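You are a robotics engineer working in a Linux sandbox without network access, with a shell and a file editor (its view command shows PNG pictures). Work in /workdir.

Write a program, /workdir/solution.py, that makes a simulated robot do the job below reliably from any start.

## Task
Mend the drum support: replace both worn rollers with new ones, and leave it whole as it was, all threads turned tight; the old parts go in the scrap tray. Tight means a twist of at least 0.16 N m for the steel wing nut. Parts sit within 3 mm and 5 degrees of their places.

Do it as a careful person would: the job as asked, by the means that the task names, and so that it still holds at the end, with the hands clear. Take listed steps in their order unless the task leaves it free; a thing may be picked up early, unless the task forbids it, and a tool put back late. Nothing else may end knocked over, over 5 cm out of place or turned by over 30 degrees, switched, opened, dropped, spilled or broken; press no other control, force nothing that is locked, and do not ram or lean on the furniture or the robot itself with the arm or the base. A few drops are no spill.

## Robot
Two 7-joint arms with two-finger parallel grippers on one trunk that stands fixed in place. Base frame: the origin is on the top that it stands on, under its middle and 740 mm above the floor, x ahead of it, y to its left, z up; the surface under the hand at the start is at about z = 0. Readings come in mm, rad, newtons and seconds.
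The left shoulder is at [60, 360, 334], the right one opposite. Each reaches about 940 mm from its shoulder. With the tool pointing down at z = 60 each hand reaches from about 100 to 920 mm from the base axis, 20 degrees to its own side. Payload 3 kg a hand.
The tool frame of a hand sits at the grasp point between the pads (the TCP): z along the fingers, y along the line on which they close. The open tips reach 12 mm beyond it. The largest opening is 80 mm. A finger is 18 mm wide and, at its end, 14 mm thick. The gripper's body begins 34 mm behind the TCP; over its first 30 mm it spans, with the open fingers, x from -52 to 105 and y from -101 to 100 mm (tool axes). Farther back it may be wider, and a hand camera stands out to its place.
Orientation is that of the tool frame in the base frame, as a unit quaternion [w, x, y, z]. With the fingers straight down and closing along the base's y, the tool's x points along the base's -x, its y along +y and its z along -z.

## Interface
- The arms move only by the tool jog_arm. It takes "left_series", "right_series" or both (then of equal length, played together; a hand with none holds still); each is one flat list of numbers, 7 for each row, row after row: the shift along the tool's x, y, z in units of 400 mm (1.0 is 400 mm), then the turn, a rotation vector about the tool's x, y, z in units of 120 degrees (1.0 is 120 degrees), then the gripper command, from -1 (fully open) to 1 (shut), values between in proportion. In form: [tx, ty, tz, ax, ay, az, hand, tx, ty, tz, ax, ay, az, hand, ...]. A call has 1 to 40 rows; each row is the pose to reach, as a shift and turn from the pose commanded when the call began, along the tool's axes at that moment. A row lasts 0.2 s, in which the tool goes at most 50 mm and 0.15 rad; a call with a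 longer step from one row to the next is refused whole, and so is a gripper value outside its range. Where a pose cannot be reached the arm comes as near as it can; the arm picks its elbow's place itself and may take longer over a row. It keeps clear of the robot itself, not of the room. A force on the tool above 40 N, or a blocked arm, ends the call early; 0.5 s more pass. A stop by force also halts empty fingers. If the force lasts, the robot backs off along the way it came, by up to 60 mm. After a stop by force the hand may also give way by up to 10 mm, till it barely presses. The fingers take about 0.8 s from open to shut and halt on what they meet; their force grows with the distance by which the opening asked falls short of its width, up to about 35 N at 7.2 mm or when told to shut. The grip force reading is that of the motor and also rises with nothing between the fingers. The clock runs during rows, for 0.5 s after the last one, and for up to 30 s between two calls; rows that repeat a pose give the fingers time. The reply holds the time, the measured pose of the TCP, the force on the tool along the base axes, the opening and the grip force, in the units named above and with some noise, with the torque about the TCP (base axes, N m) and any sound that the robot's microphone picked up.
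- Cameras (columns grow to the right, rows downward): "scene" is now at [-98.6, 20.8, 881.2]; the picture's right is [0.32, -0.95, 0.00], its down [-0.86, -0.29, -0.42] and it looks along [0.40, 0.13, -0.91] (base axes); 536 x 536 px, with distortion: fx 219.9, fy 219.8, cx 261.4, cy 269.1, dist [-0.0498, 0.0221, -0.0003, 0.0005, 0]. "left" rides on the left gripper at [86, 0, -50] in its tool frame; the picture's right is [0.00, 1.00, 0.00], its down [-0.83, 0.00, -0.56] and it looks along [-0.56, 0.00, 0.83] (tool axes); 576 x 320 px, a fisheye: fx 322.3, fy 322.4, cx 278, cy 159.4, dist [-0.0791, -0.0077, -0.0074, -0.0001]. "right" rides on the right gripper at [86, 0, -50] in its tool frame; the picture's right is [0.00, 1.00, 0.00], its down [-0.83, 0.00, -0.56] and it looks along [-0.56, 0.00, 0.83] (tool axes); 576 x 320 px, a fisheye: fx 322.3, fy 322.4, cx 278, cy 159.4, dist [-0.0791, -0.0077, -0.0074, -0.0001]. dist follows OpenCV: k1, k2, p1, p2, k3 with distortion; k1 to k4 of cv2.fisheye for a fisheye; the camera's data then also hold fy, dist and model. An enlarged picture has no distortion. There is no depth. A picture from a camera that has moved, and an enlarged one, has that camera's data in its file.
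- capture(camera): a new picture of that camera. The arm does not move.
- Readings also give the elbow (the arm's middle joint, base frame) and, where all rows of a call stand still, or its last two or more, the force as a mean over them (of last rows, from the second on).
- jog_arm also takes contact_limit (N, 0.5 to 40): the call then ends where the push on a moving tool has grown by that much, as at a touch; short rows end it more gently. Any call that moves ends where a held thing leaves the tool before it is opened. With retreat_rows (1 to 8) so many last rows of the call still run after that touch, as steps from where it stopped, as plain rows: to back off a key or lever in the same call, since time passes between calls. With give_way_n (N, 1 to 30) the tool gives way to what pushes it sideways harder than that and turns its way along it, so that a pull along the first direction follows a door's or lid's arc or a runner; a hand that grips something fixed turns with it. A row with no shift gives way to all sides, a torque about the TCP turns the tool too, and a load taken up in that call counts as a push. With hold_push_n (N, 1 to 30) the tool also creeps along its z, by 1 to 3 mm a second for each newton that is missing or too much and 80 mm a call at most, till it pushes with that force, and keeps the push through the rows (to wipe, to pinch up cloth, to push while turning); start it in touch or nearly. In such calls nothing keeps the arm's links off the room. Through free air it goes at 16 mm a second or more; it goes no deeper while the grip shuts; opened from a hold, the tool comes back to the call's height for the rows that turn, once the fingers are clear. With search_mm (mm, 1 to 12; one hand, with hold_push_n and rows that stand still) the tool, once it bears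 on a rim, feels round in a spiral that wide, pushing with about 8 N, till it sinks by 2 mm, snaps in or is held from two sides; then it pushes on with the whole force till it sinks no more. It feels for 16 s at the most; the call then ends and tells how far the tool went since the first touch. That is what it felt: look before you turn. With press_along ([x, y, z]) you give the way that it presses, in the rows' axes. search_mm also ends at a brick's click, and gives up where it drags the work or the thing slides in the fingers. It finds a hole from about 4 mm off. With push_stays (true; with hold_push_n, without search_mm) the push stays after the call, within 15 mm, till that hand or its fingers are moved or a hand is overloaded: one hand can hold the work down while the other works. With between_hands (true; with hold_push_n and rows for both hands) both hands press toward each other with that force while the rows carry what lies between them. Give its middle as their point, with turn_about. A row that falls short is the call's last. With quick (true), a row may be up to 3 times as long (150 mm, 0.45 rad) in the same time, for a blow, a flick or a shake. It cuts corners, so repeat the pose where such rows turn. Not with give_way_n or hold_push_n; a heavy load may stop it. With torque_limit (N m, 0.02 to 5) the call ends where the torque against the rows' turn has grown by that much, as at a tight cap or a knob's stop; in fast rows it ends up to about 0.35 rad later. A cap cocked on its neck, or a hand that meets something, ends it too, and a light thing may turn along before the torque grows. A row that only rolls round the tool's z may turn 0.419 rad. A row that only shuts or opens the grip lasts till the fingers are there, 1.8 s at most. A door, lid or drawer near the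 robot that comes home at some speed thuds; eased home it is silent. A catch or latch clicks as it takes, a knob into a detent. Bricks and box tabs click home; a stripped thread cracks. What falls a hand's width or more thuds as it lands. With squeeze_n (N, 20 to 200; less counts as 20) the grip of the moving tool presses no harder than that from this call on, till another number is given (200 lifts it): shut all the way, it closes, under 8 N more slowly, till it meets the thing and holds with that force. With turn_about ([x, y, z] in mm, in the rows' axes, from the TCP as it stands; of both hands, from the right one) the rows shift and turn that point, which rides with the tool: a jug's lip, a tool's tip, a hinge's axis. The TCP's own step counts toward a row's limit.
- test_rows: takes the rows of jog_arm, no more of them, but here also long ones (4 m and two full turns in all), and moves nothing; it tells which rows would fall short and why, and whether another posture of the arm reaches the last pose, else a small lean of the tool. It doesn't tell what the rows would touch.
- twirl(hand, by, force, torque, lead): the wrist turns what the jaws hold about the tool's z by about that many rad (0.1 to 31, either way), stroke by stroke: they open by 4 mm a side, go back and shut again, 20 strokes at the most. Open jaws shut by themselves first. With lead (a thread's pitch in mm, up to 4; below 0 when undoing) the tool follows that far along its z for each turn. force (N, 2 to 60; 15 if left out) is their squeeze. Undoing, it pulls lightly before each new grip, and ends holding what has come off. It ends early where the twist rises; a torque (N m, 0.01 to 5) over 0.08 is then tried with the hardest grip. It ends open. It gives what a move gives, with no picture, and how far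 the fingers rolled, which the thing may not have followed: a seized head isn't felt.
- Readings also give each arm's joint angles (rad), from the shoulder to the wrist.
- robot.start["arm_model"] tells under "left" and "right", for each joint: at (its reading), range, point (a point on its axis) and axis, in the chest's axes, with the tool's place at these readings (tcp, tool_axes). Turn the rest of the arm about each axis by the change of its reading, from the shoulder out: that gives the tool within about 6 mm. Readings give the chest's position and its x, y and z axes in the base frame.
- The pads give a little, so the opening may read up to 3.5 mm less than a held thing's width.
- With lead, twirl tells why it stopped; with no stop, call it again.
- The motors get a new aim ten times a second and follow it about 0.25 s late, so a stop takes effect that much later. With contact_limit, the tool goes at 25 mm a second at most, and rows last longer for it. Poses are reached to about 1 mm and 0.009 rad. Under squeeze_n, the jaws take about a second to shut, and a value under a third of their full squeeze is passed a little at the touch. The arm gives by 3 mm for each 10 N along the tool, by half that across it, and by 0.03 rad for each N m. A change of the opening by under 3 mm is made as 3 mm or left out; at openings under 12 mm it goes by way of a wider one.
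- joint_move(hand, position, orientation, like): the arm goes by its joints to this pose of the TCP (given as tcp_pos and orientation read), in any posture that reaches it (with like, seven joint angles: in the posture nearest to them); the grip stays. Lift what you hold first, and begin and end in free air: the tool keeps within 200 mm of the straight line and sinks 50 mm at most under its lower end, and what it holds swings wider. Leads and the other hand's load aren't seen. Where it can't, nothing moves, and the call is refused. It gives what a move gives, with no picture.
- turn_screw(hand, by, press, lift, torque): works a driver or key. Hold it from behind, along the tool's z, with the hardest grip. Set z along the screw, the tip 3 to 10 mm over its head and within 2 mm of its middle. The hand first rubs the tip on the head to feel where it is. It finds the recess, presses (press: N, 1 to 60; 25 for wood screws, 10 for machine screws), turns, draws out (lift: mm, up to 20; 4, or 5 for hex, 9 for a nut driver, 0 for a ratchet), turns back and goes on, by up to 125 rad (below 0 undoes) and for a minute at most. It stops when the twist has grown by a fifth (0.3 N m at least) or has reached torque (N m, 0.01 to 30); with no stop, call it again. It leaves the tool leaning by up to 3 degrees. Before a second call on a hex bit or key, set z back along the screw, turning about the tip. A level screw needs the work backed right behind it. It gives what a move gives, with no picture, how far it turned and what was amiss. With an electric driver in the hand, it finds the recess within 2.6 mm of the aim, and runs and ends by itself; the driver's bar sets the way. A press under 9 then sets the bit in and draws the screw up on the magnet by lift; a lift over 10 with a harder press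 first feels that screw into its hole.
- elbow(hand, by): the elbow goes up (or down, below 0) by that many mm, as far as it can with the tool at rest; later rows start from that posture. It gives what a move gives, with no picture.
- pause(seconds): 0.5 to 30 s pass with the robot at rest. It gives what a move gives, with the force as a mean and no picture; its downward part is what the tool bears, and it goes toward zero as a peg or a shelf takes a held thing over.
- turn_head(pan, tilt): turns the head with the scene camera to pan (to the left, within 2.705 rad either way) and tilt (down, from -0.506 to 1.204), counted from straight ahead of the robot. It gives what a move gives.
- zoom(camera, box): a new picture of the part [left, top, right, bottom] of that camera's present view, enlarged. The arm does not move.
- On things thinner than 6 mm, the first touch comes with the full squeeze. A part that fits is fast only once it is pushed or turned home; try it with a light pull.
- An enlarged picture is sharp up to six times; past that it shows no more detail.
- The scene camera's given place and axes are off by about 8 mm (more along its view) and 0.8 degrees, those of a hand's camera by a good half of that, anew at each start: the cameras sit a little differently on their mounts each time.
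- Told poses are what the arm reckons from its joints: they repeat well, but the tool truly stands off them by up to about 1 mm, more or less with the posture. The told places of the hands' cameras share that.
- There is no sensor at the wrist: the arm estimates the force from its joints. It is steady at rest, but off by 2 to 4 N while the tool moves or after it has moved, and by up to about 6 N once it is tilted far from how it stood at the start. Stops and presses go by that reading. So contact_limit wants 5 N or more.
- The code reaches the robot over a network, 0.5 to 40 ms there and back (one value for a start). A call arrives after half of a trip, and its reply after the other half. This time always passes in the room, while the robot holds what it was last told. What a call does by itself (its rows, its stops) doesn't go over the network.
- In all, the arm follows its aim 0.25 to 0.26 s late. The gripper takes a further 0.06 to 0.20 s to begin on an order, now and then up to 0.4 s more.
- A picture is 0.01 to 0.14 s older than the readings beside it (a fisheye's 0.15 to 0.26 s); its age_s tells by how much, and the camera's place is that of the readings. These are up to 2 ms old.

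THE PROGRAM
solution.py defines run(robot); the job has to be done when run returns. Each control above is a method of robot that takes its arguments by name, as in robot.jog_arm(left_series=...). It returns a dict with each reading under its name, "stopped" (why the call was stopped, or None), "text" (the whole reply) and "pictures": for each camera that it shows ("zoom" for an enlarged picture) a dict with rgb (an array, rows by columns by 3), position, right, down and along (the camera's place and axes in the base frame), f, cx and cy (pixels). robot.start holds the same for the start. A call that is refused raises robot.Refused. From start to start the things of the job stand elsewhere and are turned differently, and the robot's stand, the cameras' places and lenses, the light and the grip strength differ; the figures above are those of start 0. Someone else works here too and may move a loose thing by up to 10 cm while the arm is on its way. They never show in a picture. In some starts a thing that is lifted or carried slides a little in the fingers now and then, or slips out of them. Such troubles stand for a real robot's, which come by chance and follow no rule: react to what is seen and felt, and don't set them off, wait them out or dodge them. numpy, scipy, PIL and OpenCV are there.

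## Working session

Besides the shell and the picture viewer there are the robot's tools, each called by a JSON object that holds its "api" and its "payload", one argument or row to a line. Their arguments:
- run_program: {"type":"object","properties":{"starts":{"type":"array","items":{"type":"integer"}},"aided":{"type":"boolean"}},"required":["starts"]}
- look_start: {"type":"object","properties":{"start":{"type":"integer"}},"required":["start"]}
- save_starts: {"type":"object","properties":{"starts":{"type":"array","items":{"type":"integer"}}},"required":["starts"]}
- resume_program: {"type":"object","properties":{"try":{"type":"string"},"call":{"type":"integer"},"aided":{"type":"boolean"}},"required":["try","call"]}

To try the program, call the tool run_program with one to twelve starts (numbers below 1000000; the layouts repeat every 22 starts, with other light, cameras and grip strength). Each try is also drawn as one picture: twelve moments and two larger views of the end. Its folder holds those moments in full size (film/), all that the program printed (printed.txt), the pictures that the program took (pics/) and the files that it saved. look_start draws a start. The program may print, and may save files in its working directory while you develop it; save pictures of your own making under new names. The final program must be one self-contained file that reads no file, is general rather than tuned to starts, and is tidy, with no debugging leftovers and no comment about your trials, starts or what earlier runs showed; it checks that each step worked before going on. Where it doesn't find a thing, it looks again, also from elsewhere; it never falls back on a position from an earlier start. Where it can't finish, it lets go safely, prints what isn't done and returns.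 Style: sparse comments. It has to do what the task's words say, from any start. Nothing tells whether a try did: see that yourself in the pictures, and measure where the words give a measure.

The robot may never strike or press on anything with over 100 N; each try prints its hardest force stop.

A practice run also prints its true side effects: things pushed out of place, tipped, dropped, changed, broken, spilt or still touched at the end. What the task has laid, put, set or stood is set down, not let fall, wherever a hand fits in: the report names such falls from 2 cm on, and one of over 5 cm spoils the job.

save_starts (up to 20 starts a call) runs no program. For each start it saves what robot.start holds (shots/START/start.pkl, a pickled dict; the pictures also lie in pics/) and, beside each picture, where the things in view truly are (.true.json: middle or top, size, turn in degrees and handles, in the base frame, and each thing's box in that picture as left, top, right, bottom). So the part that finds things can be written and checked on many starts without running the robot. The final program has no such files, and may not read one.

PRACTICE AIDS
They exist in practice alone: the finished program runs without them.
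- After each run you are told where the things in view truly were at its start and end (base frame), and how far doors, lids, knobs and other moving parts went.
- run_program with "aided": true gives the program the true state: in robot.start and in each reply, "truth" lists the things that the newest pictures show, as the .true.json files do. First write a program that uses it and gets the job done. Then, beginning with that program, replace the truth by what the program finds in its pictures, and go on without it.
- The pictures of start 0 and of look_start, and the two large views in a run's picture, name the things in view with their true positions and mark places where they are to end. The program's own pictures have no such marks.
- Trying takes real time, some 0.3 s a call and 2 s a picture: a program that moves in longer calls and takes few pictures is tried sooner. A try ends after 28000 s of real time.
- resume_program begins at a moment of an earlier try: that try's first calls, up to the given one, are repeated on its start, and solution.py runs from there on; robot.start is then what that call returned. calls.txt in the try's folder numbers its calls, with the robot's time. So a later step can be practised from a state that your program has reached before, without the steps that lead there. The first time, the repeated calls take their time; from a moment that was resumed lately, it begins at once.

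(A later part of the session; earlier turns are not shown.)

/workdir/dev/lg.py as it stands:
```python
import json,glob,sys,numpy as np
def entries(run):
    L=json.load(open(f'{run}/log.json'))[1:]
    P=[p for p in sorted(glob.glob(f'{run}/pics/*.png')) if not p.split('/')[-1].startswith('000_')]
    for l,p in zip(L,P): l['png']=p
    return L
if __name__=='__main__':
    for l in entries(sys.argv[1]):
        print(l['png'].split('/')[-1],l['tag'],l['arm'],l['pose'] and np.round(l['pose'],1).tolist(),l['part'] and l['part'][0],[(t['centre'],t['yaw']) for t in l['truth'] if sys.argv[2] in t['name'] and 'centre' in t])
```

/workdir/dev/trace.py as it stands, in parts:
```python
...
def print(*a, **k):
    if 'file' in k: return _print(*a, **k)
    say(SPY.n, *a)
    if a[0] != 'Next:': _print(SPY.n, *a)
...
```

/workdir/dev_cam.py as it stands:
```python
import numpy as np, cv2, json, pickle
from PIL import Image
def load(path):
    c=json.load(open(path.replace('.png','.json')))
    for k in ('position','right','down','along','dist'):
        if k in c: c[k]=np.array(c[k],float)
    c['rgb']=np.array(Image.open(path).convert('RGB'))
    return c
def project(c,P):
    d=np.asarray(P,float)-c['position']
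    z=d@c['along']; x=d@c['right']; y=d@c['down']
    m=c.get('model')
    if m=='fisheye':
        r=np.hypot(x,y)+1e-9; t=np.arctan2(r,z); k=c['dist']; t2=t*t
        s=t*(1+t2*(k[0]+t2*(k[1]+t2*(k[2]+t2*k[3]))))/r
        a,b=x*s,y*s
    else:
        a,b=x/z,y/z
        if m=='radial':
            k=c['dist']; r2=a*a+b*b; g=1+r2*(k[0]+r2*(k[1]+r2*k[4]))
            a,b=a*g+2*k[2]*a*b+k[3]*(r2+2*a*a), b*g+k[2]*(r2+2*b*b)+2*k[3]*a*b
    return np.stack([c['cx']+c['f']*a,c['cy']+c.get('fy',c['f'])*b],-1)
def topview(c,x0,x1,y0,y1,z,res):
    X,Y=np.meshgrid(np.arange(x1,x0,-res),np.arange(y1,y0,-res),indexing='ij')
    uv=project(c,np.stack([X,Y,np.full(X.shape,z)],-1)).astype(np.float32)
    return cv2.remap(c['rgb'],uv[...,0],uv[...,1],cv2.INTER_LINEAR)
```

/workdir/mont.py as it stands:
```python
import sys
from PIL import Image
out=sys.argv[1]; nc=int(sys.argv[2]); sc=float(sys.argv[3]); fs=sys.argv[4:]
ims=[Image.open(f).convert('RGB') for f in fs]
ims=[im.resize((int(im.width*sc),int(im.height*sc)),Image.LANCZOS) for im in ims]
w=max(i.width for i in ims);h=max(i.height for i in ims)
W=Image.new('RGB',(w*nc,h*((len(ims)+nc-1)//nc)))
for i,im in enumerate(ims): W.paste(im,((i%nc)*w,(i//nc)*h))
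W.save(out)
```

View /workdir/runs/021_start0/film.png

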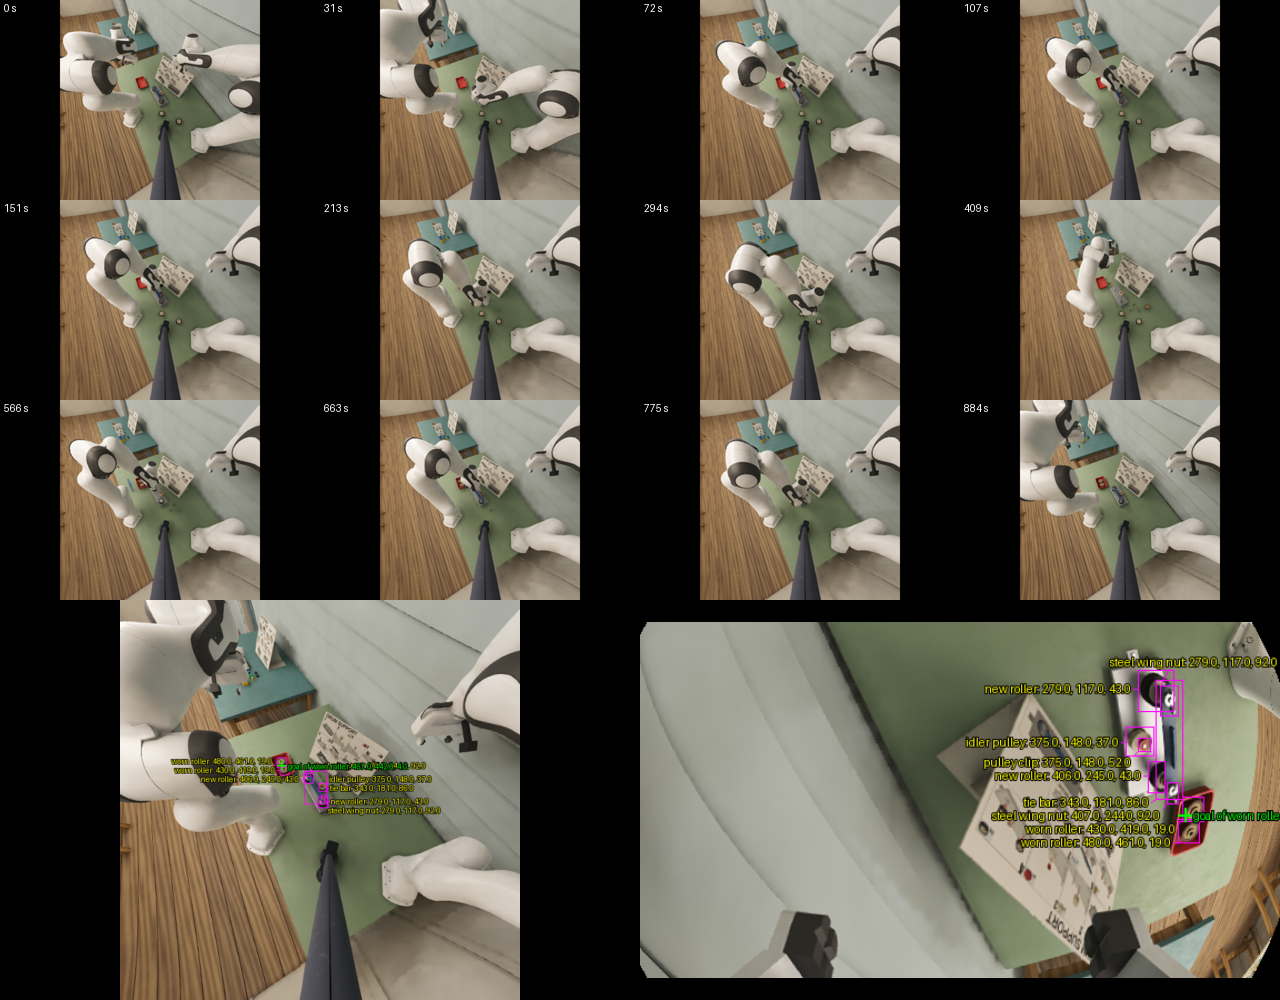

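{"api": "run_program", "payload": {
  "starts": [1,2,3,4,5,6],
  "aided": true
}}

```text
start 1: the program ran to its end; ended at 852 s after 771 calls; force stops 2, the hardest at 53 N; side effects: none; picture: runs/022_start1/film.png
truly, at the start (base frame, mm): new roller middle [268.0, 304.0, 15.0], turned -107.0 degrees; spacer sleeve middle [407.0, 244.0, 67.0], turned -135.0 degrees; new roller middle [254.0, -62.0, 15.0], turned -57.0 degrees; spacer sleeve middle [279.0, 117.0, 67.0], turned -135.0 degrees; tie bar middle [343.0, 180.0, 86.0], turned -135.0 degrees; idler pulley middle [375.0, 148.0, 37.0], turned -135.0 degrees; steel wing nut middle [407.0, 244.0, 92.0], turned -135.0 degrees; steel wing nut middle [279.0, 117.0, 92.0], turned -135.0 degrees; pulley clip middle [375.0, 148.0, 52.0], turned -135.0 degrees; worn roller middle [407.0, 244.0, 43.0], turned -135.0 degrees; worn roller middle [279.0, 117.0, 43.0], turned -135.0 degrees; drum scrap top [654.0, 355.0, 4.0], turned -140.0 degrees; drum support leaflet middle [570.0, 6.0, 133.0], turned -138.0 degrees; scrap tray middle [654.0, 355.0, 18.0], turned -140.0 degrees
truly, at the end (base frame, mm): new roller middle [268.0, 304.0, 15.0], turned -107.0 degrees; spacer sleeve middle [407.0, 244.0, 67.0], turned -135.0 degrees; new roller middle [254.0, -62.0, 15.0], turned -57.0 degrees; spacer sleeve middle [279.0, 117.0, 67.0], turned -135.0 degrees; tie bar middle [736.0, 511.0, 12.0], turned 133.0 degrees; idler pulley middle [375.0, 148.0, 37.0], turned -135.0 degrees; steel wing nut middle [392.0, 385.0, 11.0], turned -136.0 degrees; steel wing nut middle [488.0, 399.0, 11.0], turned -61.0 degrees; pulley clip middle [375.0, 148.0, 52.0], turned -135.0 degrees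; worn roller middle [407.0, 244.0, 43.0], turned -135.0 degrees; worn roller middle [279.0, 117.0, 43.0], turned -135.0 degrees; drum scrap top [523.0, 597.0, 4.0], turned -121.0 degrees
453 Stopped: there is no room on the table for the tie bar.
453 Not done: stand the tie bar on the table; take off the sleeve; take off the sleeve; take off the worn roller; take off the worn roller; put the worn roller in the scrap tray; put the worn roller in the scrap tray; fit the new roller; fit the new roller; fit the sleeve; fit the sleeve; fit the tie bar; fit the wing nut; fit the wing nut; check the work

start 2: the program ran to its end; ended at 896 s after 542 calls; force stops 0; side effects: none; picture: runs/022_start2/film.png
truly, at the start (base frame, mm): new roller middle [284.0, -68.0, 15.0], turned 16.0 degrees; spacer sleeve middle [407.0, 244.0, 67.0], turned -135.0 degrees; new roller middle [156.0, -51.0, 15.0], turned 126.0 degrees; spacer sleeve middle [279.0, 117.0, 67.0], turned -135.0 degrees; tie bar middle [343.0, 180.0, 86.0], turned -135.0 degrees; idler pulley middle [375.0, 148.0, 37.0], turned -135.0 degrees; steel wing nut middle [407.0, 244.0, 92.0], turned -135.0 degrees; steel wing nut middle [279.0, 117.0, 92.0], turned -135.0 degrees; pulley clip middle [375.0, 148.0, 52.0], turned -135.0 degrees; worn roller middle [407.0, 244.0, 43.0], turned -135.0 degrees; worn roller middle [279.0, 117.0, 43.0], turned -135.0 degrees; drum scrap top [557.0, 375.0, 4.0], turned -122.0 degrees; drum support leaflet middle [586.0, 54.0, 133.0], turned -134.0 degrees; scrap tray middle [557.0, 375.0, 18.0], turned -122.0 degrees
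truly, at the end (base frame, mm): new roller middle [279.0, 117.0, 43.0], turned 16.0 degrees; spacer sleeve middle [406.0, 244.0, 67.0], turned -106.0 degrees; new roller middle [406.0, 243.0, 43.0], turned 126.0 degrees; tie bar middle [344.0, 180.0, 86.0], turned -135.0 degrees; idler pulley middle [375.0, 148.0, 37.0], turned -135.0 degrees; steel wing nut middle [407.0, 244.0, 92.0], turned -136.0 degrees; steel wing nut middle [279.0, 117.0, 92.0], turned -137.0 degrees; pulley clip middle [375.0, 148.0, 52.0], turned -135.0 degrees; worn roller middle [540.0, 344.0, 19.0], turned 35.0 degrees; worn roller middle [573.0, 400.0, 19.0], turned -44.0 degrees; drum scrap top [558.0, 375.0, 4.0], turned -122.0 degrees
540 The drum support is mended.

start 3: the program ran to its end; ended at 943 s after 566 calls; force stops 0; side effects: none; picture: runs/022_start3/film.png
truly, at the start (base frame, mm): new roller middle [438.0, 52.0, 15.0], turned -83.0 degrees; spacer sleeve middle [407.0, 244.0, 67.0], turned -135.0 degrees; new roller middle [231.0, -90.0, 15.0], turned -159.0 degrees; spacer sleeve middle [279.0, 117.0, 67.0], turned -135.0 degrees; tie bar middle [343.0, 180.0, 86.0], turned -135.0 degrees; idler pulley middle [375.0, 148.0, 37.0], turned -135.0 degrees; steel wing nut middle [407.0, 244.0, 92.0], turned -135.0 degrees; steel wing nut middle [279.0, 117.0, 92.0], turned -135.0 degrees; pulley clip middle [375.0, 148.0, 52.0], turned -135.0 degrees; worn roller middle [407.0, 244.0, 43.0], turned -135.0 degrees; worn roller middle [279.0, 117.0, 43.0], turned -135.0 degrees; drum scrap top [593.0, 438.0, 4.0], turned -139.0 degrees; drum support leaflet middle [591.0, -35.0, 133.0], turned -135.0 degrees; scrap tray middle [593.0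, 438.0, 18.0], turned -139.0 degrees
truly, at the end (base frame, mm): new roller middle [280.0, 116.0, 43.0], turned -123.0 degrees; spacer sleeve middle [407.0, 243.0, 67.0], turned -135.0 degrees; new roller middle [407.0, 244.0, 43.0], turned -159.0 degrees; spacer sleeve middle [279.0, 116.0, 67.0], turned -53.0 degrees; tie bar middle [344.0, 180.0, 86.0], turned -135.0 degrees; idler pulley middle [375.0, 148.0, 37.0], turned -135.0 degrees; steel wing nut middle [407.0, 244.0, 92.0], turned 18.0 degrees; steel wing nut middle [279.0, 117.0, 92.0], turned -152.0 degrees; pulley clip middle [375.0, 148.0, 52.0], turned -135.0 degrees; worn roller middle [568.0, 416.0, 19.0], turned -115.0 degrees; worn roller middle [619.0, 458.0, 19.0], turned 99.0 degrees; drum scrap top [594.0, 438.0, 4.0], turned -139.0 degrees
564 The drum support is mended.

start 4: the program ran to its end; ended at 832 s after 695 calls; force stops 0; side effects: none; picture: runs/022_start4/film.png
truly, at the start (base frame, mm): new roller middle [189.0, 201.0, 15.0], turned 37.0 degrees; spacer sleeve middle [442.0, 279.0, 67.0], turned -135.0 degrees; new roller middle [172.0, 4.0, 15.0], turned -77.0 degrees; spacer sleeve middle [315.0, 152.0, 67.0], turned -135.0 degrees; tie bar middle [378.0, 216.0, 86.0], turned -135.0 degrees; idler pulley middle [410.0, 184.0, 37.0], turned -135.0 degrees; steel wing nut middle [442.0, 279.0, 92.0], turned -135.0 degrees; steel wing nut middle [315.0, 152.0, 92.0], turned -135.0 degrees; pulley clip middle [410.0, 184.0, 52.0], turned -135.0 degrees; worn roller middle [442.0, 279.0, 43.0], turned -135.0 degrees; worn roller middle [315.0, 152.0, 43.0], turned -135.0 degrees; drum scrap top [498.0, 437.0, 4.0], turned -102.0 degrees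; drum support leaflet middle [530.0, -35.0, 133.0], turned -139.0 degrees; scrap tray middle [498.0, 437.0, 18.0], turned -102.0 degrees
truly, at the end (base frame, mm): new roller middle [189.0, 201.0, 15.0], turned 37.0 degrees; spacer sleeve middle [442.0, 279.0, 67.0], turned -135.0 degrees; new roller middle [172.0, 4.0, 15.0], turned -77.0 degrees; spacer sleeve middle [315.0, 152.0, 67.0], turned -135.0 degrees; tie bar middle [169.0, -112.0, 10.0], turned 133.0 degrees; idler pulley middle [410.0, 184.0, 37.0], turned -135.0 degrees; steel wing nut middle [616.0, 304.0, 11.0], turned 164.0 degrees; steel wing nut middle [359.0, 497.0, 11.0], turned -54.0 degrees; pulley clip middle [410.0, 184.0, 52.0], turned -135.0 degrees; worn roller middle [442.0, 279.0, 43.0], turned -135.0 degrees; worn roller middle [315.0, 152.0, 43.0], turned -135.0 degrees; drum scrap top [498.0, 437.0, 4.0], turned -102.0 degrees
420 Stopped: there is no room on the table for the tie bar.
420 Not done: stand the tie bar on the table; take off the sleeve; take off the sleeve; take off the worn roller; take off the worn roller; put the worn roller in the scrap tray; put the worn roller in the scrap tray; fit the new roller; fit the new roller; fit the sleeve; fit the sleeve; fit the tie bar; fit the wing nut; fit the wing nut; check the work

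start 5: the program ran to its end; ended at 1159 s after 747 calls; force stops 0; side effects: none; picture: runs/022_start5/film.png
truly, at the start (base frame, mm): new roller middle [171.0, 253.0, 15.0], turned 57.0 degrees; spacer sleeve middle [407.0, 244.0, 67.0], turned -135.0 degrees; new roller middle [134.0, -14.0, 15.0], turned 23.0 degrees; spacer sleeve middle [279.0, 117.0, 67.0], turned -135.0 degrees; tie bar middle [343.0, 180.0, 86.0], turned -135.0 degrees; idler pulley middle [375.0, 148.0, 37.0], turned -135.0 degrees; steel wing nut middle [407.0, 244.0, 92.0], turned -135.0 degrees; steel wing nut middle [279.0, 117.0, 92.0], turned -135.0 degrees; pulley clip middle [375.0, 148.0, 52.0], turned -135.0 degrees; worn roller middle [407.0, 244.0, 43.0], turned -135.0 degrees; worn roller middle [279.0, 117.0, 43.0], turned -135.0 degrees; drum scrap top [583.0, 432.0, 4.0], turned -129.0 degrees; drum support leaflet middle [543.0, -1.0, 133.0], turned -133.0 degrees; scrap tray middle [583.0, 432.0, 18.0], turned -129.0 degrees
truly, at the end (base frame, mm): new roller middle [406.0, 244.0, 43.0], turned -48.0 degrees; spacer sleeve middle [407.0, 245.0, 67.0], turned 178.0 degrees; new roller middle [280.0, 117.0, 43.0], turned 22.0 degrees; spacer sleeve middle [279.0, 117.0, 67.0], turned -92.0 degrees; tie bar middle [343.0, 181.0, 86.0], turned -135.0 degrees; idler pulley middle [375.0, 148.0, 37.0], turned -135.0 degrees; steel wing nut middle [407.0, 244.0, 92.0], turned 44.0 degrees; steel wing nut middle [279.0, 117.0, 92.0], turned -136.0 degrees; pulley clip middle [375.0, 148.0, 52.0], turned -135.0 degrees; worn roller middle [561.0, 406.0, 19.0], turned -60.0 degrees; worn roller middle [602.0, 456.0, 19.0], turned -80.0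 degrees; drum scrap top [583.0, 432.0, 4.0], turned -129.0 degrees
253 Setback: the tie bar slipped out of the left hand
383 Setback: the left arm finds no way to its next place
445 Setback: the sleeve slipped out of the left hand
512 Setback: the sleeve slipped out of the left hand
744 The drum support is mended.

start 6: the program ran to its end; ended at 1366 s after 795 calls; force stops 8, the hardest at 40 N; side effects: none; picture: runs/022_start6/film.png
truly, at the start (base frame, mm): new roller middle [264.0, 42.0, 15.0], turned 163.0 degrees; spacer sleeve middle [442.0, 279.0, 67.0], turned -135.0 degrees; new roller middle [215.0, 218.0, 15.0], turned -165.0 degrees; spacer sleeve middle [315.0, 152.0, 67.0], turned -135.0 degrees; tie bar middle [378.0, 216.0, 86.0], turned -135.0 degrees; idler pulley middle [410.0, 184.0, 37.0], turned -135.0 degrees; steel wing nut middle [442.0, 279.0, 92.0], turned -135.0 degrees; steel wing nut middle [315.0, 152.0, 92.0], turned -135.0 degrees; pulley clip middle [410.0, 184.0, 52.0], turned -135.0 degrees; worn roller middle [442.0, 279.0, 43.0], turned -135.0 degrees; worn roller middle [315.0, 152.0, 43.0], turned -135.0 degrees; drum scrap top [504.0, 491.0, 4.0], turned -138.0 degrees; drum support leaflet middle [674.0, 110.0, 133.0], turned -129.0 degrees; scrap tray middle [504.0, 491.0, 18.0], turned -138.0 degrees
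truly, at the end (base frame, mm): new roller middle [264.0, 42.0, 15.0], turned 163.0 degrees; spacer sleeve middle [567.0, 287.0, 9.0], turned -165.0 degrees; new roller middle [215.0, 218.0, 15.0], turned -165.0 degrees; spacer sleeve middle [342.0, -16.0, 9.0], turned -173.0 degrees; tie bar middle [376.0, 560.0, 10.0], turned -135.0 degrees; idler pulley middle [410.0, 184.0, 37.0], turned -135.0 degrees; steel wing nut middle [568.0, 351.0, 11.0], turned 133.0 degrees; steel wing nut middle [392.0, 368.0, 11.0], turned -128.0 degrees; pulley clip middle [410.0, 184.0, 52.0], turned -135.0 degrees; worn roller middle [478.0, 467.0, 19.0], turned -145.0 degrees; worn roller middle [527.0, 511.0, 19.0], turned 8.0 degrees; drum scrap top [504.0, 491.0, 4.0], turned -138.0 degrees
320 Setback: the hand met something on its way down to the new roller
355 Setback: the hand met something on its way down to the new roller
392 Setback: the hand met something on its way down to the new roller
428 Setback: the hand met something on its way down to the new roller
464 Setback: the hand met something on its way down to the new roller
500 Setback: the hand met something on its way down to the new roller
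536 Setback: the hand met something on its way down to the new roller
573 Setback: the hand met something on its way down to the new roller
609 Setback: the hand met something on its way down to the new roller
645 Setback: the hand met something on its way down to the new roller
682 Setback: the hand met something on its way down to the new roller
718 Setback: the hand met something on its way down to the new roller
755 Setback: the hand met something on its way down to the new roller
791 Setback: the hand met something on its way down to the new roller
791 Stopped: too much has gone wrong.
791 Not done: find the new roller; fit the new roller; fit the new roller; fit the sleeve; fit the sleeve; fit the tie bar; fit the wing nut; fit the wing nut; check the work
```

```bash
cd /workdir && for s in 1 4; do echo "=== $s"; cat runs/022_start$s/trace.txt | cut -c1-200 | awk '/NOT BARE/{n++; if(n>4) next} {print}' | tail -n +18 | head -50; done
```

```text
=== 1
  locate black 1.0 [271.0, 304.0] 0
  locate black 1.0 [258.0, -63.0] 0
  calibrate 29 [343.7, 180.4, 0.0] [7.3, 0.7, -10.4] [-0.22, 0.06, -0.05] 0.7
  nut yaws [-0.1, -0.0]
  locate blue 0.93 [344.0, 181.0] 223
  locate red 0.94 [648.0, 352.0] 41
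  tray 29 True 0.54 [649.3, 353.7] 40.2
  locate -table 0.96 [505.0, 72.0] 222
  locate black 1.0 [254.0, -62.0] 0
  locate black 1.0 [266.0, 303.0] 0
  calibrate 45 [344.0, 181.2, 0.0] [-7.1, -1.4, -1.9] [0.19, -0.14, 0.06] 0.74
  nut yaws [-0.1, -0.0]
45 Next: take off the wing nut
  closed 51 left [407.65, 244.84, 95.5, 1.18, 0.0] 19.5
  lower 111 -0.1
114 Next: take off the wing nut
  closed 120 left [280.38, 117.55, 95.5, -1.96, 0.0] 19.5
  lower 183 -0.1
186 Next: take off the tie bar
  closed 191 left [344.02, 181.19, 95.0, 0.79, 0.0] 5.7
  NOT BARE 196
  NOT BARE 199
  NOT BARE 202
  NOT BARE 205
453 Stopped: there is no room on the table for the tie bar.
453 Not done: stand the tie bar on the table; take off the sleeve; take off the sleeve; take off the worn roller; take off the worn roller; put the worn roller in the scrap tray; put the worn roller i
  test 713 left hand would fall short: row 8 (row 8: the arm would meet the robot's body; short by 100.0 mm and 0.0 rad; no clear posture reaches the last pose from here; 
  test 714 left hand would fall short: row 7 (row 7: the arm would meet the robot's body; short by 100.0 mm and 0.0 rad; no clear posture reaches the last pose from here; 
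  test 720 left hand would fall short: row 7 (row 7: the arm would meet the robot's body; short by 100.0 mm and 0.0 rad; no clear posture reaches the last pose from here; 
  test 721 left hand would fall short: row 7 (row 7: the arm would meet the robot's body; short by 100.0 mm and 0.0 rad; no clear posture reaches the last pose from here; 
  stop 765 stopped in row 7 (left hand): the force on the tool passed its limit at 53 N (the readings are from after the stop); the commanded pose is now the mea
  lower 766 117.0
  stop 767 stopped in row 1 (left hand): the force on the tool passed its limit at 40 N (the readings are from after the stop); the commanded pose is now the mea
=== 4
  locate black 1.0 [167.0, -1.0] 0
  locate black 1.0 [187.0, 198.0] 0
  calibrate 29 [377.9, 215.5, 0.0] [-5.6, 0.1, 7.9] [-0.15, 0.08, 0.13] 0.71
  nut yaws [-0.1, 0.1]
  locate blue 0.93 [380.0, 215.0] 223
  locate red 0.95 [496.0, 436.0] 78
  tray 29 True 0.49 [498.9, 437.4] 78.0
  locate -table 0.96 [465.0, 27.0] 221
  locate black 1.0 [185.0, 202.0] 0
  locate black 1.0 [165.0, 2.0] 0
  calibrate 47 [377.4, 216.6, 0.0] [0.3, -0.6, 2.2] [-0.42, -0.38, 0.43] 0.76
  nut yaws [0.0, -0.1]
47 Next: take off the wing nut
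  closed 53 left [441.06, 280.22, 95.5, 1.18, 0.0] 19.7
  lower 113 0.1
116 Next: take off the wing nut
  closed 121 left [313.78, 152.94, 95.5, -1.97, 0.0] 19.7
  lower 184 0.7
187 Next: take off the tie bar
  closed 193 left [377.42, 216.58, 95.0, 0.79, 0.0] 5.9
  NOT BARE 198
  NOT BARE 201
  NOT BARE 204
  NOT BARE 207
420 Stopped: there is no room on the table for the tie bar.
420 Not done: stand the tie bar on the table; take off the sleeve; take off the sleeve; take off the worn roller; take off the worn roller; put the worn roller in the scrap tray; put the worn roller i
  lower 689 4.8
```

```bash
cd /workdir && for s in 5 6; do echo "=== $s"; cat runs/022_start$s/trace.txt | cut -c1-200 | sed -n '18,110p'; done
```

```text
=== 5
  locate black 1.0 [178.0, 250.0] 0
  locate black 1.0 [143.0, -13.0] 0
  calibrate 30 [342.4, 180.4, 0.0] [-0.2, 1.4, 2.7] [-0.14, -0.18, -0.17] 0.75
  nut yaws [-0.0, -0.1]
  locate blue 0.93 [343.0, 181.0] 223
  locate red 0.97 [574.0, 424.0] 52
  tray 30 False 0.3 [574.2, 424.3] 52.0
  locate -table 0.98 [471.0, 63.0] 226
  locate black 1.0 [139.0, -10.0] 0
  locate black 1.0 [175.0, 252.0] 0
  calibrate 46 [342.7, 182.0, 0.0] [1.8, 4.1, 0.1] [-0.16, -0.35, -0.37] 0.7
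  nut yaws [-0.0, -0.2]
46 Next: take off the wing nut
  closed 52 left [406.42, 245.57, 95.5, 1.18, 0.0] 19.5
  lower 112 -0.2
115 Next: take off the wing nut
  closed 120 left [279.03, 118.41, 95.5, -1.97, 0.0] 19.5
  lower 183 0.0
186 Next: take off the tie bar
  closed 192 left [342.72, 181.99, 95.0, 0.78, 0.0] 5.8
  NOT BARE 197
  NOT BARE 200
  NOT BARE 203
  NOT BARE 206
  NOT BARE 209
  NOT BARE 212
  NOT BARE 215
  NOT BARE 218
  NOT BARE 221
  NOT BARE 224
  NOT BARE 227
  NOT BARE 230
  NOT BARE 233
  NOT BARE 236
  NOT BARE 239
  NOT BARE 242
  NOT BARE 245
  NOT BARE 248
  NOT BARE 251
  stop 253 stopped in row 12 (left hand): the held thing left the tool; the commanded pose is now the measured one
253 Setback: the tie bar slipped out of the left hand
253 Next: find the tie bar
  examine 262 3 [813.0, 459.0, 10.0] credit 1.21 [738.0, 391.0, 9.0] tilt 2
  examine 273 3 [738.0, 391.0, 9.0] credit 1.42 [738.0, 392.0, 10.0] tilt 0
  inspect 273 True [738.4, 391.8, 10.0] tilt 0 err [-0.6, 1.8, 0.0] true tilt 0 post None
273 Next: take off the sleeve
  closed 279 left [406.42, 245.57, 73.0, 1.28, 0.0] 18.9
  lower 286 -0.1
289 Next: take off the sleeve
  closed 295 left [279.03, 118.41, 73.0, -0.16, 0.0] 18.9
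  lower 301 0.7
304 Next: take off the worn roller
  closed 310 left [408.29, 246.29, 51.0, 0.37, 0.66] 57.0
  lower 317 0.0
320 Next: take off the worn roller
  closed 325 left [280.48, 119.79, 51.0, 0.76, 0.66] 57.3
  lower 332 0.3
335 Next: put the worn roller in the scrap tray
  spot 339 True 0.68 0.97 [184.5, -142.6, 15.0] tilt 0 err [-0.5, 1.4, 0.0] true tilt 0
  spot 341 True 0.72 0.95 [184.0, -142.8, 15.0] tilt 0 err [-1.0, 1.2, 0.0] true tilt 0
  closed 344 left [184.05, -142.75, 23.0, -0.03, 0.0] 55.7
  tray 349 True 0.37 [568.2, 415.5] 51.1
  tray 352 True 0.67 [582.3, 433.0] 51.0
  tray 355 True 0.68 [582.3, 433.2] 51.0
  held 356 0.67 [-0.0, -0.0, 0.4] [560.3, 405.8, 127.4] tilt 0 err [0.3, -0.2, -0.6] true tilt 0
  lower 358 -0.0
361 Next: put the worn roller in the scrap tray
  spot 364 True 0.72 0.98 [487.4, 544.5, 15.0] tilt 0 err [-0.6, 1.5, 0.0] true tilt 0
  spot 366 True 0.72 0.99 [487.3, 544.5, 15.0] tilt 0 err [-0.7, 1.5, 0.0] true tilt 0
  closed 369 left [487.32, 544.49, 23.0, -0.29, 0.0] 57.3
  tray 374 True 0.67 [582.1, 433.8] 51.0
  held 375 0.69 [0.1, 0.1, 0.2] [601.4, 456.6, 127.1] tilt 0 err [-0.6, 0.6, 0.1] true tilt 0
  lower 377 0.2
380 Next: fit the new roller
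  spot 383 True 0.7 0.92 [170.5, 254.3, 15.0] tilt 0 err [-0.5, 1.3, 0.0] true tilt 0
383 Setback: the left arm finds no way to its next place
383 Next: fit the new roller
  spot 388 True 0.76 0.9 [170.9, 252.8, 15.0] tilt 0 err [-0.1, -0.2, 0.0] true tilt 0
  spot 390 True 0.76 0.84 [170.4, 252.5, 15.0] tilt 0 err [-0.6, -0.5, 0.0] true tilt 0
  closed 393 right [172.38, 252.48, 23.0, -0.03, 0.66] 57.3
  held 397 0.69 [-1.9, 0.0, 0.0] [406.0, 244.3, 127.2] tilt 0 err [0.0, 0.3, 0.2] true tilt 0
  lower 399 -0.2
402 Next: fit the new roller
  spot 408 True 0.71 0.9 [134.5, -12.5, 15.0] tilt 0 err [0.5, 1.5, 0.0] true tilt 0
  spot 412 True 0.74 0.92 [134.1, -12.8, 15.0] tilt 0 err [0.1, 1.2, 0.0] true tilt 0
  spot 414 True 0.73 0.85 [133.9, -12.6, 15.0] tilt 0 err [-0.1, 1.4, 0.0] true tilt 0
  closed 417 left [135.49, -11.39, 23.0, 0.63, 0.66] 55.7
  held 422 0.71 [-1.3, -0.2, 0.5] [279.7, 118.9, 127.6] tilt 0 err [0.7, -0.1, -0.4] true tilt 1
  lower 426 50.6
  search 427 clock: 643.7 left_tcp_pos: [280.6, 118.7, 59.7] left_orientation: [-0.31, -0.292, 0.899, -0.103] left_force: [3.5, -3.9, 2.3] left_mean force: [2.52, -2.84, 1.81] left_wr
  lower 429 8.4
  stop 430 stopped in row 3 (left hand): it sank and bears again, or is held from two sides; the commanded pose is now the measured one
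  search 430 clock: 653.4 left_tcp_pos: [281.6, 117.8, 51.0] left_orientation: [-0.313, -0.291, 0.899, -0.099] left_force: [-0.1, 0.2, -1.1] left_mean force: [1.73, -2.16, 5.38] left_
=== 6
  locate black 1.0 [217.0, 220.0] 0
  locate blue 0.89 [376.0, 218.0] 224
  locate blue 0.94 [378.0, 215.0] 223
  locate red 0.98 [494.0, 484.0] 43
  tray 22 True 0.57 [500.1, 485.4] 41.8
  locate -table 1.0 [600.0, 165.0] 231
  locate black 1.0 [267.0, 44.0] 0
  locate black 1.0 [214.0, 219.0] 0
  calibrate 39 [378.6, 216.3, 0.0] [0.7, -2.3, -0.9] [0.04, -0.51, 0.33] 0.73
  nut yaws [-0.0, -0.0]
  locate blue 0.94 [379.0, 215.0] 225
  locate red 0.96 [498.0, 482.0] 41
  tray 39 True 0.59 [503.4, 483.2] 41.7
  locate -table 1.0 [603.0, 166.0] 230
  locate black 1.0 [215.0, 217.0] 0
  locate black 1.0 [260.0, 39.0] 0
  calibrate 55 [379.0, 216.3, 0.0] [-0.4, -3.1, 2.7] [0.05, -0.2, -0.05] 0.7
  nut yaws [0.0, 0.0]
55 Next: take off the wing nut
  closed 61 left [442.58, 280.03, 95.5, 1.18, 0.0] 19.7
  lower 121 -0.4
124 Next: take off the wing nut
  closed 129 left [315.4, 152.66, 95.5, -1.96, 0.0] 19.7
  lower 192 -0.2
195 Next: take off the tie bar
  closed 201 left [378.99, 216.35, 95.0, -2.36, 0.0] 5.8
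  lower 208 0.1
211 Next: take off the sleeve
  closed 217 left [442.58, 280.03, 73.0, -2.38, 0.0] 20.4
  lower 223 -1.0
226 Next: take off the sleeve
  closed 231 left [315.4, 152.66, 73.0, -2.91, 0.0] 19.7
  lower 237 0.1
240 Next: take off the worn roller
  closed 245 left [440.72, 279.31, 51.0, -2.77, 0.66] 57.1
  lower 251 -0.5
254 Next: take off the worn roller
  closed 260 left [313.94, 151.28, 51.0, -2.38, 0.66] 57.5
  lower 266 -0.1
269 Next: put the worn roller in the scrap tray
  spot 272 True 0.71 0.98 [216.5, -79.3, 15.0] tilt 0 err [1.5, 0.7, 0.0] true tilt 0
  spot 274 True 0.76 0.95 [216.1, -79.4, 15.0] tilt 0 err [1.1, 0.6, 0.0] true tilt 0
  closed 277 left [216.14, -79.45, 23.0, -0.03, 0.0] 57.5
  tray 282 True 0.72 [504.6, 491.1] 42.1
  tray 286 True 0.71 [504.4, 491.1] 42.2
  held 287 0.7 [-0.7, 0.0, -0.9] [477.9, 467.6, 126.0] tilt 0 err [0.9, 0.6, 0.0] true tilt 0
  lower 289 -0.5
292 Next: put the worn roller in the scrap tray
  spot 296 True 0.74 0.97 [633.4, 416.5, 15.0] tilt 0 err [0.4, 0.5, 0.0] true tilt 0
  spot 298 True 0.75 0.98 [633.1, 416.1, 15.0] tilt 0 err [0.1, 0.1, 0.0] true tilt 0
  closed 301 left [633.09, 416.08, 23.0, -0.16, 0.0] 56.8
  tray 306 True 0.71 [504.7, 491.1] 42.1
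  held 307 0.7 [-0.4, -0.2, -0.9] [526.2, 511.2, 126.0] tilt 0 err [0.2, 0.2, 0.0] true tilt 0
  lower 309 -0.3
312 Next: fit the new roller
  spot 316 True 0.72 0.84 [216.9, 218.6, 15.0] tilt 0 err [1.9, 0.6, 0.0] true tilt 0
  spot 318 True 0.76 0.77 [216.6, 218.5, 15.0] tilt 0 err [1.6, 0.5, 0.0] true tilt 0
320 Setback: the hand met something on its way down to the new roller
321 Next: find the new roller
  examine 331 2 [-131.0, 219.0, 20.0] credit 0.35 [-131.0, 198.0, 30.0] tilt 41
  examine 331 2 [-99.0, 203.0, 20.0] credit 0.5 [-124.0, 183.0, 27.0] tilt 33
  examine 331 3 [243.0, 219.0, 20.0] credit 1.5 [217.0, 220.0, 16.0] tilt 1
  examine 331 1 [-152.0, 181.0, 20.0] credit 0.33 [-145.0, 194.0, 24.0] tilt 36
  examine 331 1 [-168.0, 219.0, 20.0] credit -0.06 [-148.0, 194.0, 18.0] tilt 52
  examine 344 3 [217.0, 220.0, 16.0] credit 2.06 [216.0, 219.0, 15.0] tilt 0
  inspect 344 True [215.6, 218.8, 15.0] tilt 0 err [0.6, 0.8, 0.0] true tilt 0 post None
344 Next: fit the new roller
  spot 351 True 0.73 0.88 [216.6, 218.2, 15.0] tilt 0 err [1.6, 0.2, 0.0] true tilt 0
  spot 353 True 0.74 0.83 [216.7, 218.3, 15.0] tilt 0 err [1.7, 0.3, 0.0] true tilt 0
355 Setback: the hand met something on its way down to the new roller
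356 Next: find the new roller
  examine 367 2 [-115.0, 213.0, 20.0] credit 0.51 [-86.0, 214.0, 28.0] tilt 91
  examine 367 3 [243.0, 208.0, 20.0] credit 1.57 [217.0, 220.0, 15.0] tilt 1
  examine 367 2 [-77.0, 208.0, 20.0] credit 0.17 [-52.0, 199.0, 23.0] tilt 80
  examine 367 1 [-120.0, 165.0, 20.0] credit 0.27 [-130.0, 191.0, 31.0] tilt 37
  examine 367 1 [-152.0, 224.0, 20.0] credit 0.36 [-138.0, 193.0, 27.0] tilt 37
  examine 381 3 [217.0, 220.0, 15.0] credit 2.05 [215.0, 219.0, 15.0] tilt 0
  inspect 381 True [215.5, 218.8, 15.0] tilt 0 err [0.5, 0.8, 0.0] true tilt 0 post None
381 Next: fit the new roller
  spot 388 True 0.74 0.91 [216.5, 218.2, 15.0] tilt 0 err [1.5, 0.2, 0.0] true tilt 0
  spot 390 True 0.74 0.84 [216.6, 218.1, 15.0] tilt 0 err [1.6, 0.1, 0.0] true tilt 0
392 Setback: the hand met something on its way down to the new roller
393 Next: find the new roller
  examine 403 2 [-131.0, 219.0, 20.0] credit 0.38 [-139.0, 190.0, 23.0] tilt 37
  examine 403 2 [-93.0, 208.0, 20.0] credit 0.45 [-94.0, 213.0, 24.0] tilt 90
  examine 403 3 [237.0, 219.0, 20.0] credit 1.53 [217.0, 220.0, 15.0] tilt 1
  examine 403 1 [-120.0, 181.0, 20.0] credit 0.34 [-123.0, 177.0, 25.0] tilt 42
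  examine 403 1 [-168.0, 219.0, 20.0] credit 0.31 [-149.0, 194.0, 19.0] tilt 36
  examine 417 3 [217.0, 220.0, 15.0] credit 2.1 [216.0, 219.0, 15.0] tilt 0
  inspect 417 True [215.7, 218.5, 15.0] tilt 0 err [0.7, 0.5, 0.0] true tilt 0 post None
417 Next: fit the new roller
  spot 424 True 0.73 0.84 [216.5, 217.3, 15.0] tilt 0 err [1.5, -0.7, 0.0] true tilt 0
  spot 426 True 0.74 0.77 [216.4, 218.0, 15.0] tilt 0 err [1.4, -0.0, 0.0] true tilt 0
```

```bash
cd /workdir && ls runs/022_start1/pics | sed -n '1,40p' | tr '\n' ' '; echo; grep -n -E "^ *(19[3-9]|20[0-5])[ :.]" runs/022_start1/calls.txt | cut -c1-250; echo; grep -n -E "^ *(31[2-9]|32[0-2])[ :.]" runs/022_start6/calls.txt | cut -c1-400; cat dev/mont.py; cat dev/pv.py
```

```text
000_left.json 000_left.png 000_right.json 000_right.png 000_scene.json 000_scene.png 006_scene.json 006_scene.png 007_zoom.json 007_zoom.png 008_zoom.json 008_zoom.png 009_zoom.json 009_zoom.png 010_zoom.json 010_zoom.png 014_right.json 014_right.png 019_zoom.json 019_zoom.png 025_zoom.json 025_zoom.png 030_zoom.json 030_zoom.png 035_zoom.json 035_zoom.png 042_zoom.json 042_zoom.png 048_zoom.json 048_zoom.png 051_zoom.json 051_zoom.png 055_zoom.json 055_zoom.png 134_left.json 134_left.png 215_left.json 215_left.png 231_left.json 231_left.png 
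193:193 329.1 s elbow
194:194 329.2 s test_rows
195:195 332.1 s jog_arm
196:196 332.1 s capture
197:197 332.2 s test_rows
198:198 333.5 s jog_arm
199:199 333.6 s capture
200:200 333.6 s test_rows
201:201 335.0 s jog_arm
202:202 335.0 s capture
203:203 335.1 s test_rows
204:204 336.6 s jog_arm
205:205 336.6 s capture

312:312 508.8 s jog_arm
313:313 509.7 s elbow
314:314 509.8 s test_rows
315:315 513.3 s jog_arm
316:316 513.4 s zoom
317:317 515.5 s jog_arm
318:318 515.5 s zoom
319:319 517.1 s jog_arm
320:320 519.6 s jog_arm
321:321 522.4 s jog_arm
322:322 522.5 s test_rows
import sys,types,json,copy,numpy as np,cv2
sys.path.insert(0,'/workdir'); sys.path.insert(0,'/workdir/dev')
from dev_cam import load
from lg import entries
def module(names):
    S=types.ModuleType('S'); S.copy=copy
    src=''.join(open(f'/workdir/src/{n}.py').read() for n in names); open('/tmp/sol.py','w').write(src)
    exec(compile(src,'/tmp/sol.py','exec'),S.__dict__); return S
def draw(S,sightings,solids=(),scale=1):
    ims={}
    for view,shape,axes,place in sightings:
        im=ims.setdefault(id(view.rgb),cv2.resize(view.rgb,None,fx=scale,fy=scale))
        p,t=S.seen_edges(view,shape,axes,place,solids)
        for u in view.project(place+p@axes.T): cv2.circle(im,tuple(np.round(((u+.5)*scale-.5)*8).astype(int)),12,(255,0,255),-1,cv2.LINE_AA,3)
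    return list(ims.values())
def save(path,ims,cols,scale=1):
    ims=[cv2.resize(i,None,fx=scale,fy=scale,interpolation=cv2.INTER_AREA) for i in ims]
    h=max(i.shape[0] for i in ims); w=max(i.shape[1] for i in ims)
    W=np.zeros((h*((len(ims)+cols-1)//cols),w*cols,3),np.uint8)
    for k,i in enumerate(ims): W[k//cols*h:k//cols*h+i.shape[0],k%cols*w:k%cols*w+i.shape[1]]=i
    cv2.imwrite(path,W[...,::-1])
def view_of(S,l,err=None):
    v=S.View(load(l['png']),l['tcp'],l['axes'],l['width']) if l['arm'] else S.View(load(l['png']))
    return v if err is None else v.corrected(err)
def true_support(S,run):
    t=json.load(open(run+'/log.json'))[0]['truth']; b=[x for x in t if x['name']=='tie bar'][0]; i=[x for x in t if x['name']=='idler pulley'][0]
    yaw=np.radians(b['yaw'])
    if S.heading(yaw+np.pi/2)@(np.array(i['centre'])-b['centre'])<0: yaw+=np.pi
    n=np.mean([x['centre'] for x in t if x['name'] in('worn roller','tie bar','steel wing nut')],0)
    return S.Support(n,yaw)cat: dev/mont.py: No such file or directory
```

```bash
cd /workdir && cat dev/lg.py; cat mont.py; ls runs/022_start1/pics | grep png | tr '\n' ' ' | cut -c1-900; echo; python -c "
import json
L=json.load(open('runs/022_start1/log.json')); print(len(L),[l['n'] for l in L][:30])"; ls runs/022_start1/pics | grep -c png;  ls runs/022_start6/pics | grep png | tr '\n' ' ' | cut -c1-900
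```

```text
import json,glob,sys,numpy as np
def entries(run):
    L=json.load(open(f'{run}/log.json'))[1:]
    P=[p for p in sorted(glob.glob(f'{run}/pics/*.png')) if not p.split('/')[-1].startswith('000_')]
    for l,p in zip(L,P): l['png']=p
    return L
if __name__=='__main__':
    for l in entries(sys.argv[1]):
        print(l['png'].split('/')[-1],l['tag'],l['arm'],l['pose'] and np.round(l['pose'],1).tolist(),l['part'] and l['part'][0],[(t['centre'],t['yaw']) for t in l['truth'] if sys.argv[2] in t['name'] and 'centre' in t])
import sys
from PIL import Image
out=sys.argv[1]; nc=int(sys.argv[2]); sc=float(sys.argv[3]); fs=sys.argv[4:]
ims=[Image.open(f).convert('RGB') for f in fs]
ims=[im.resize((int(im.width*sc),int(im.height*sc)),Image.LANCZOS) for im in ims]
w=max(i.width for i in ims);h=max(i.height for i in ims)
W=Image.new('RGB',(w*nc,h*((len(ims)+nc-1)//nc)))
for i,im in enumerate(ims): W.paste(im,((i%nc)*w,(i//nc)*h))
W.save(out)
000_left.png 000_right.png 000_scene.png 006_scene.png 007_zoom.png 008_zoom.png 009_zoom.png 010_zoom.png 014_right.png 019_zoom.png 025_zoom.png 030_zoom.png 035_zoom.png 042_zoom.png 048_zoom.png 051_zoom.png 055_zoom.png 134_left.png 215_left.png 231_left.png 234_left.png 237_left.png 241_left.png 244_left.png 247_left.png 250_left.png 254_left.png 257_left.png 260_left.png 263_left.png 266_left.png 269_left.png 273_left.png 276_left.png 279_left.png 282_left.png 285_left.png 288_left.png 291_left.png 295_left.png 298_left.png 301_left.png 304_left.png 308_left.png 311_left.png 314_left.png 318_left.png 321_left.png 324_left.png 327_left.png 332_left.png 335_left.png 338_left.png 341_left.png 344_left.png 347_left.png 350_left.png 353_left.png 356_left.png 360_left.png 364_left.png 368_left.png 372_left.png 376_left.png 380_left.png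 384_left.png 388_left.png 393_left.png 397_left.png

179 [5, 6, 7, 8, 9, 12, 16, 21, 25, 29, 34, 39, 42, 45, 109, 181, 196, 199, 202, 205, 208, 211, 214, 218, 221, 224, 227, 230, 233, 236]
182
000_left.png 000_right.png 000_scene.png 006_scene.png 007_zoom.png 008_zoom.png 009_zoom.png 010_zoom.png 014_left.png 019_left.png 027_right.png 032_zoom.png 037_zoom.png 042_zoom.png 048_zoom.png 055_zoom.png 060_zoom.png 063_zoom.png 068_zoom.png 145_left.png 225_left.png 242_left.png 258_left.png 273_left.png 288_left.png 304_left.png 312_zoom.png 314_zoom.png 323_left.png 327_left.png 328_zoom.png 337_zoom.png 339_zoom.png 348_left.png 349_zoom.png 358_zoom.png 360_zoom.png 367_left.png 371_left.png 374_left.png 381_zoom.png 384_zoom.png 388_zoom.png 396_zoom.png 398_zoom.png 405_left.png 409_left.png 412_left.png 419_zoom.png 423_zoom.png 427_zoom.png 435_zoom.png 437_zoom.png 444_left.png 447_left.png 450_left.png 457_zoom.png 461_zoom.png 465_zoom.png 472_zoom.png 474_zoom.png 482_left.png 485_left.png 488_left.png 494_zoom.png 498_zoom.png 503_zoom.png 510_zoom.png 512_zoom.png
```

```bash
cd /workdir && cat > dev/lg2.py <<'E'
import json,glob,sys,numpy as np
def entries(run):
    L=json.load(open(f'{run}/log.json'))
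    P=[p for p in sorted(glob.glob(f'{run}/pics/*.png'),key=lambda p:int(p.split('/')[-1].split('_')[0])) if not p.split('/')[-1].startswith('000_')]
    for l,p in zip(L,P): l['png']=p
    return L
def pic(run,n): return [l for l in entries(run) if l['n']==n][0]
if __name__=='__main__':
    print(' '.join(pic(sys.argv[1],int(n))['png'] for n in sys.argv[2:]))
E
python mont.py /tmp/a.png 2 1 $(python dev/lg2.py runs/022_start1 196 199) $(python dev/lg2.py runs/022_start4 198 201) ; python mont.py /tmp/b.png 2 1 $(python dev/lg2.py runs/022_start6 316 318) runs/022_start6/film/$(ls runs/022_start6/film | sed -n 6p) runs/022_start6/film/$(ls runs/022_start6/film | sed -n 7p); ls runs/022_start6 runs/022_start6/film
```

```text
runs/022_start6:
calls.txt
film
film.png
log.json
pics
printed.txt
solution.py
trace.txt

runs/022_start6/film:
00_0s.png
01_49s.png
02_91s.png
03_153s.png
04_215s.png
05_332s.png
06_464s.png
07_680s.png
08_801s.png
09_995s.png
10_1168s.png
11_1366s.png
```

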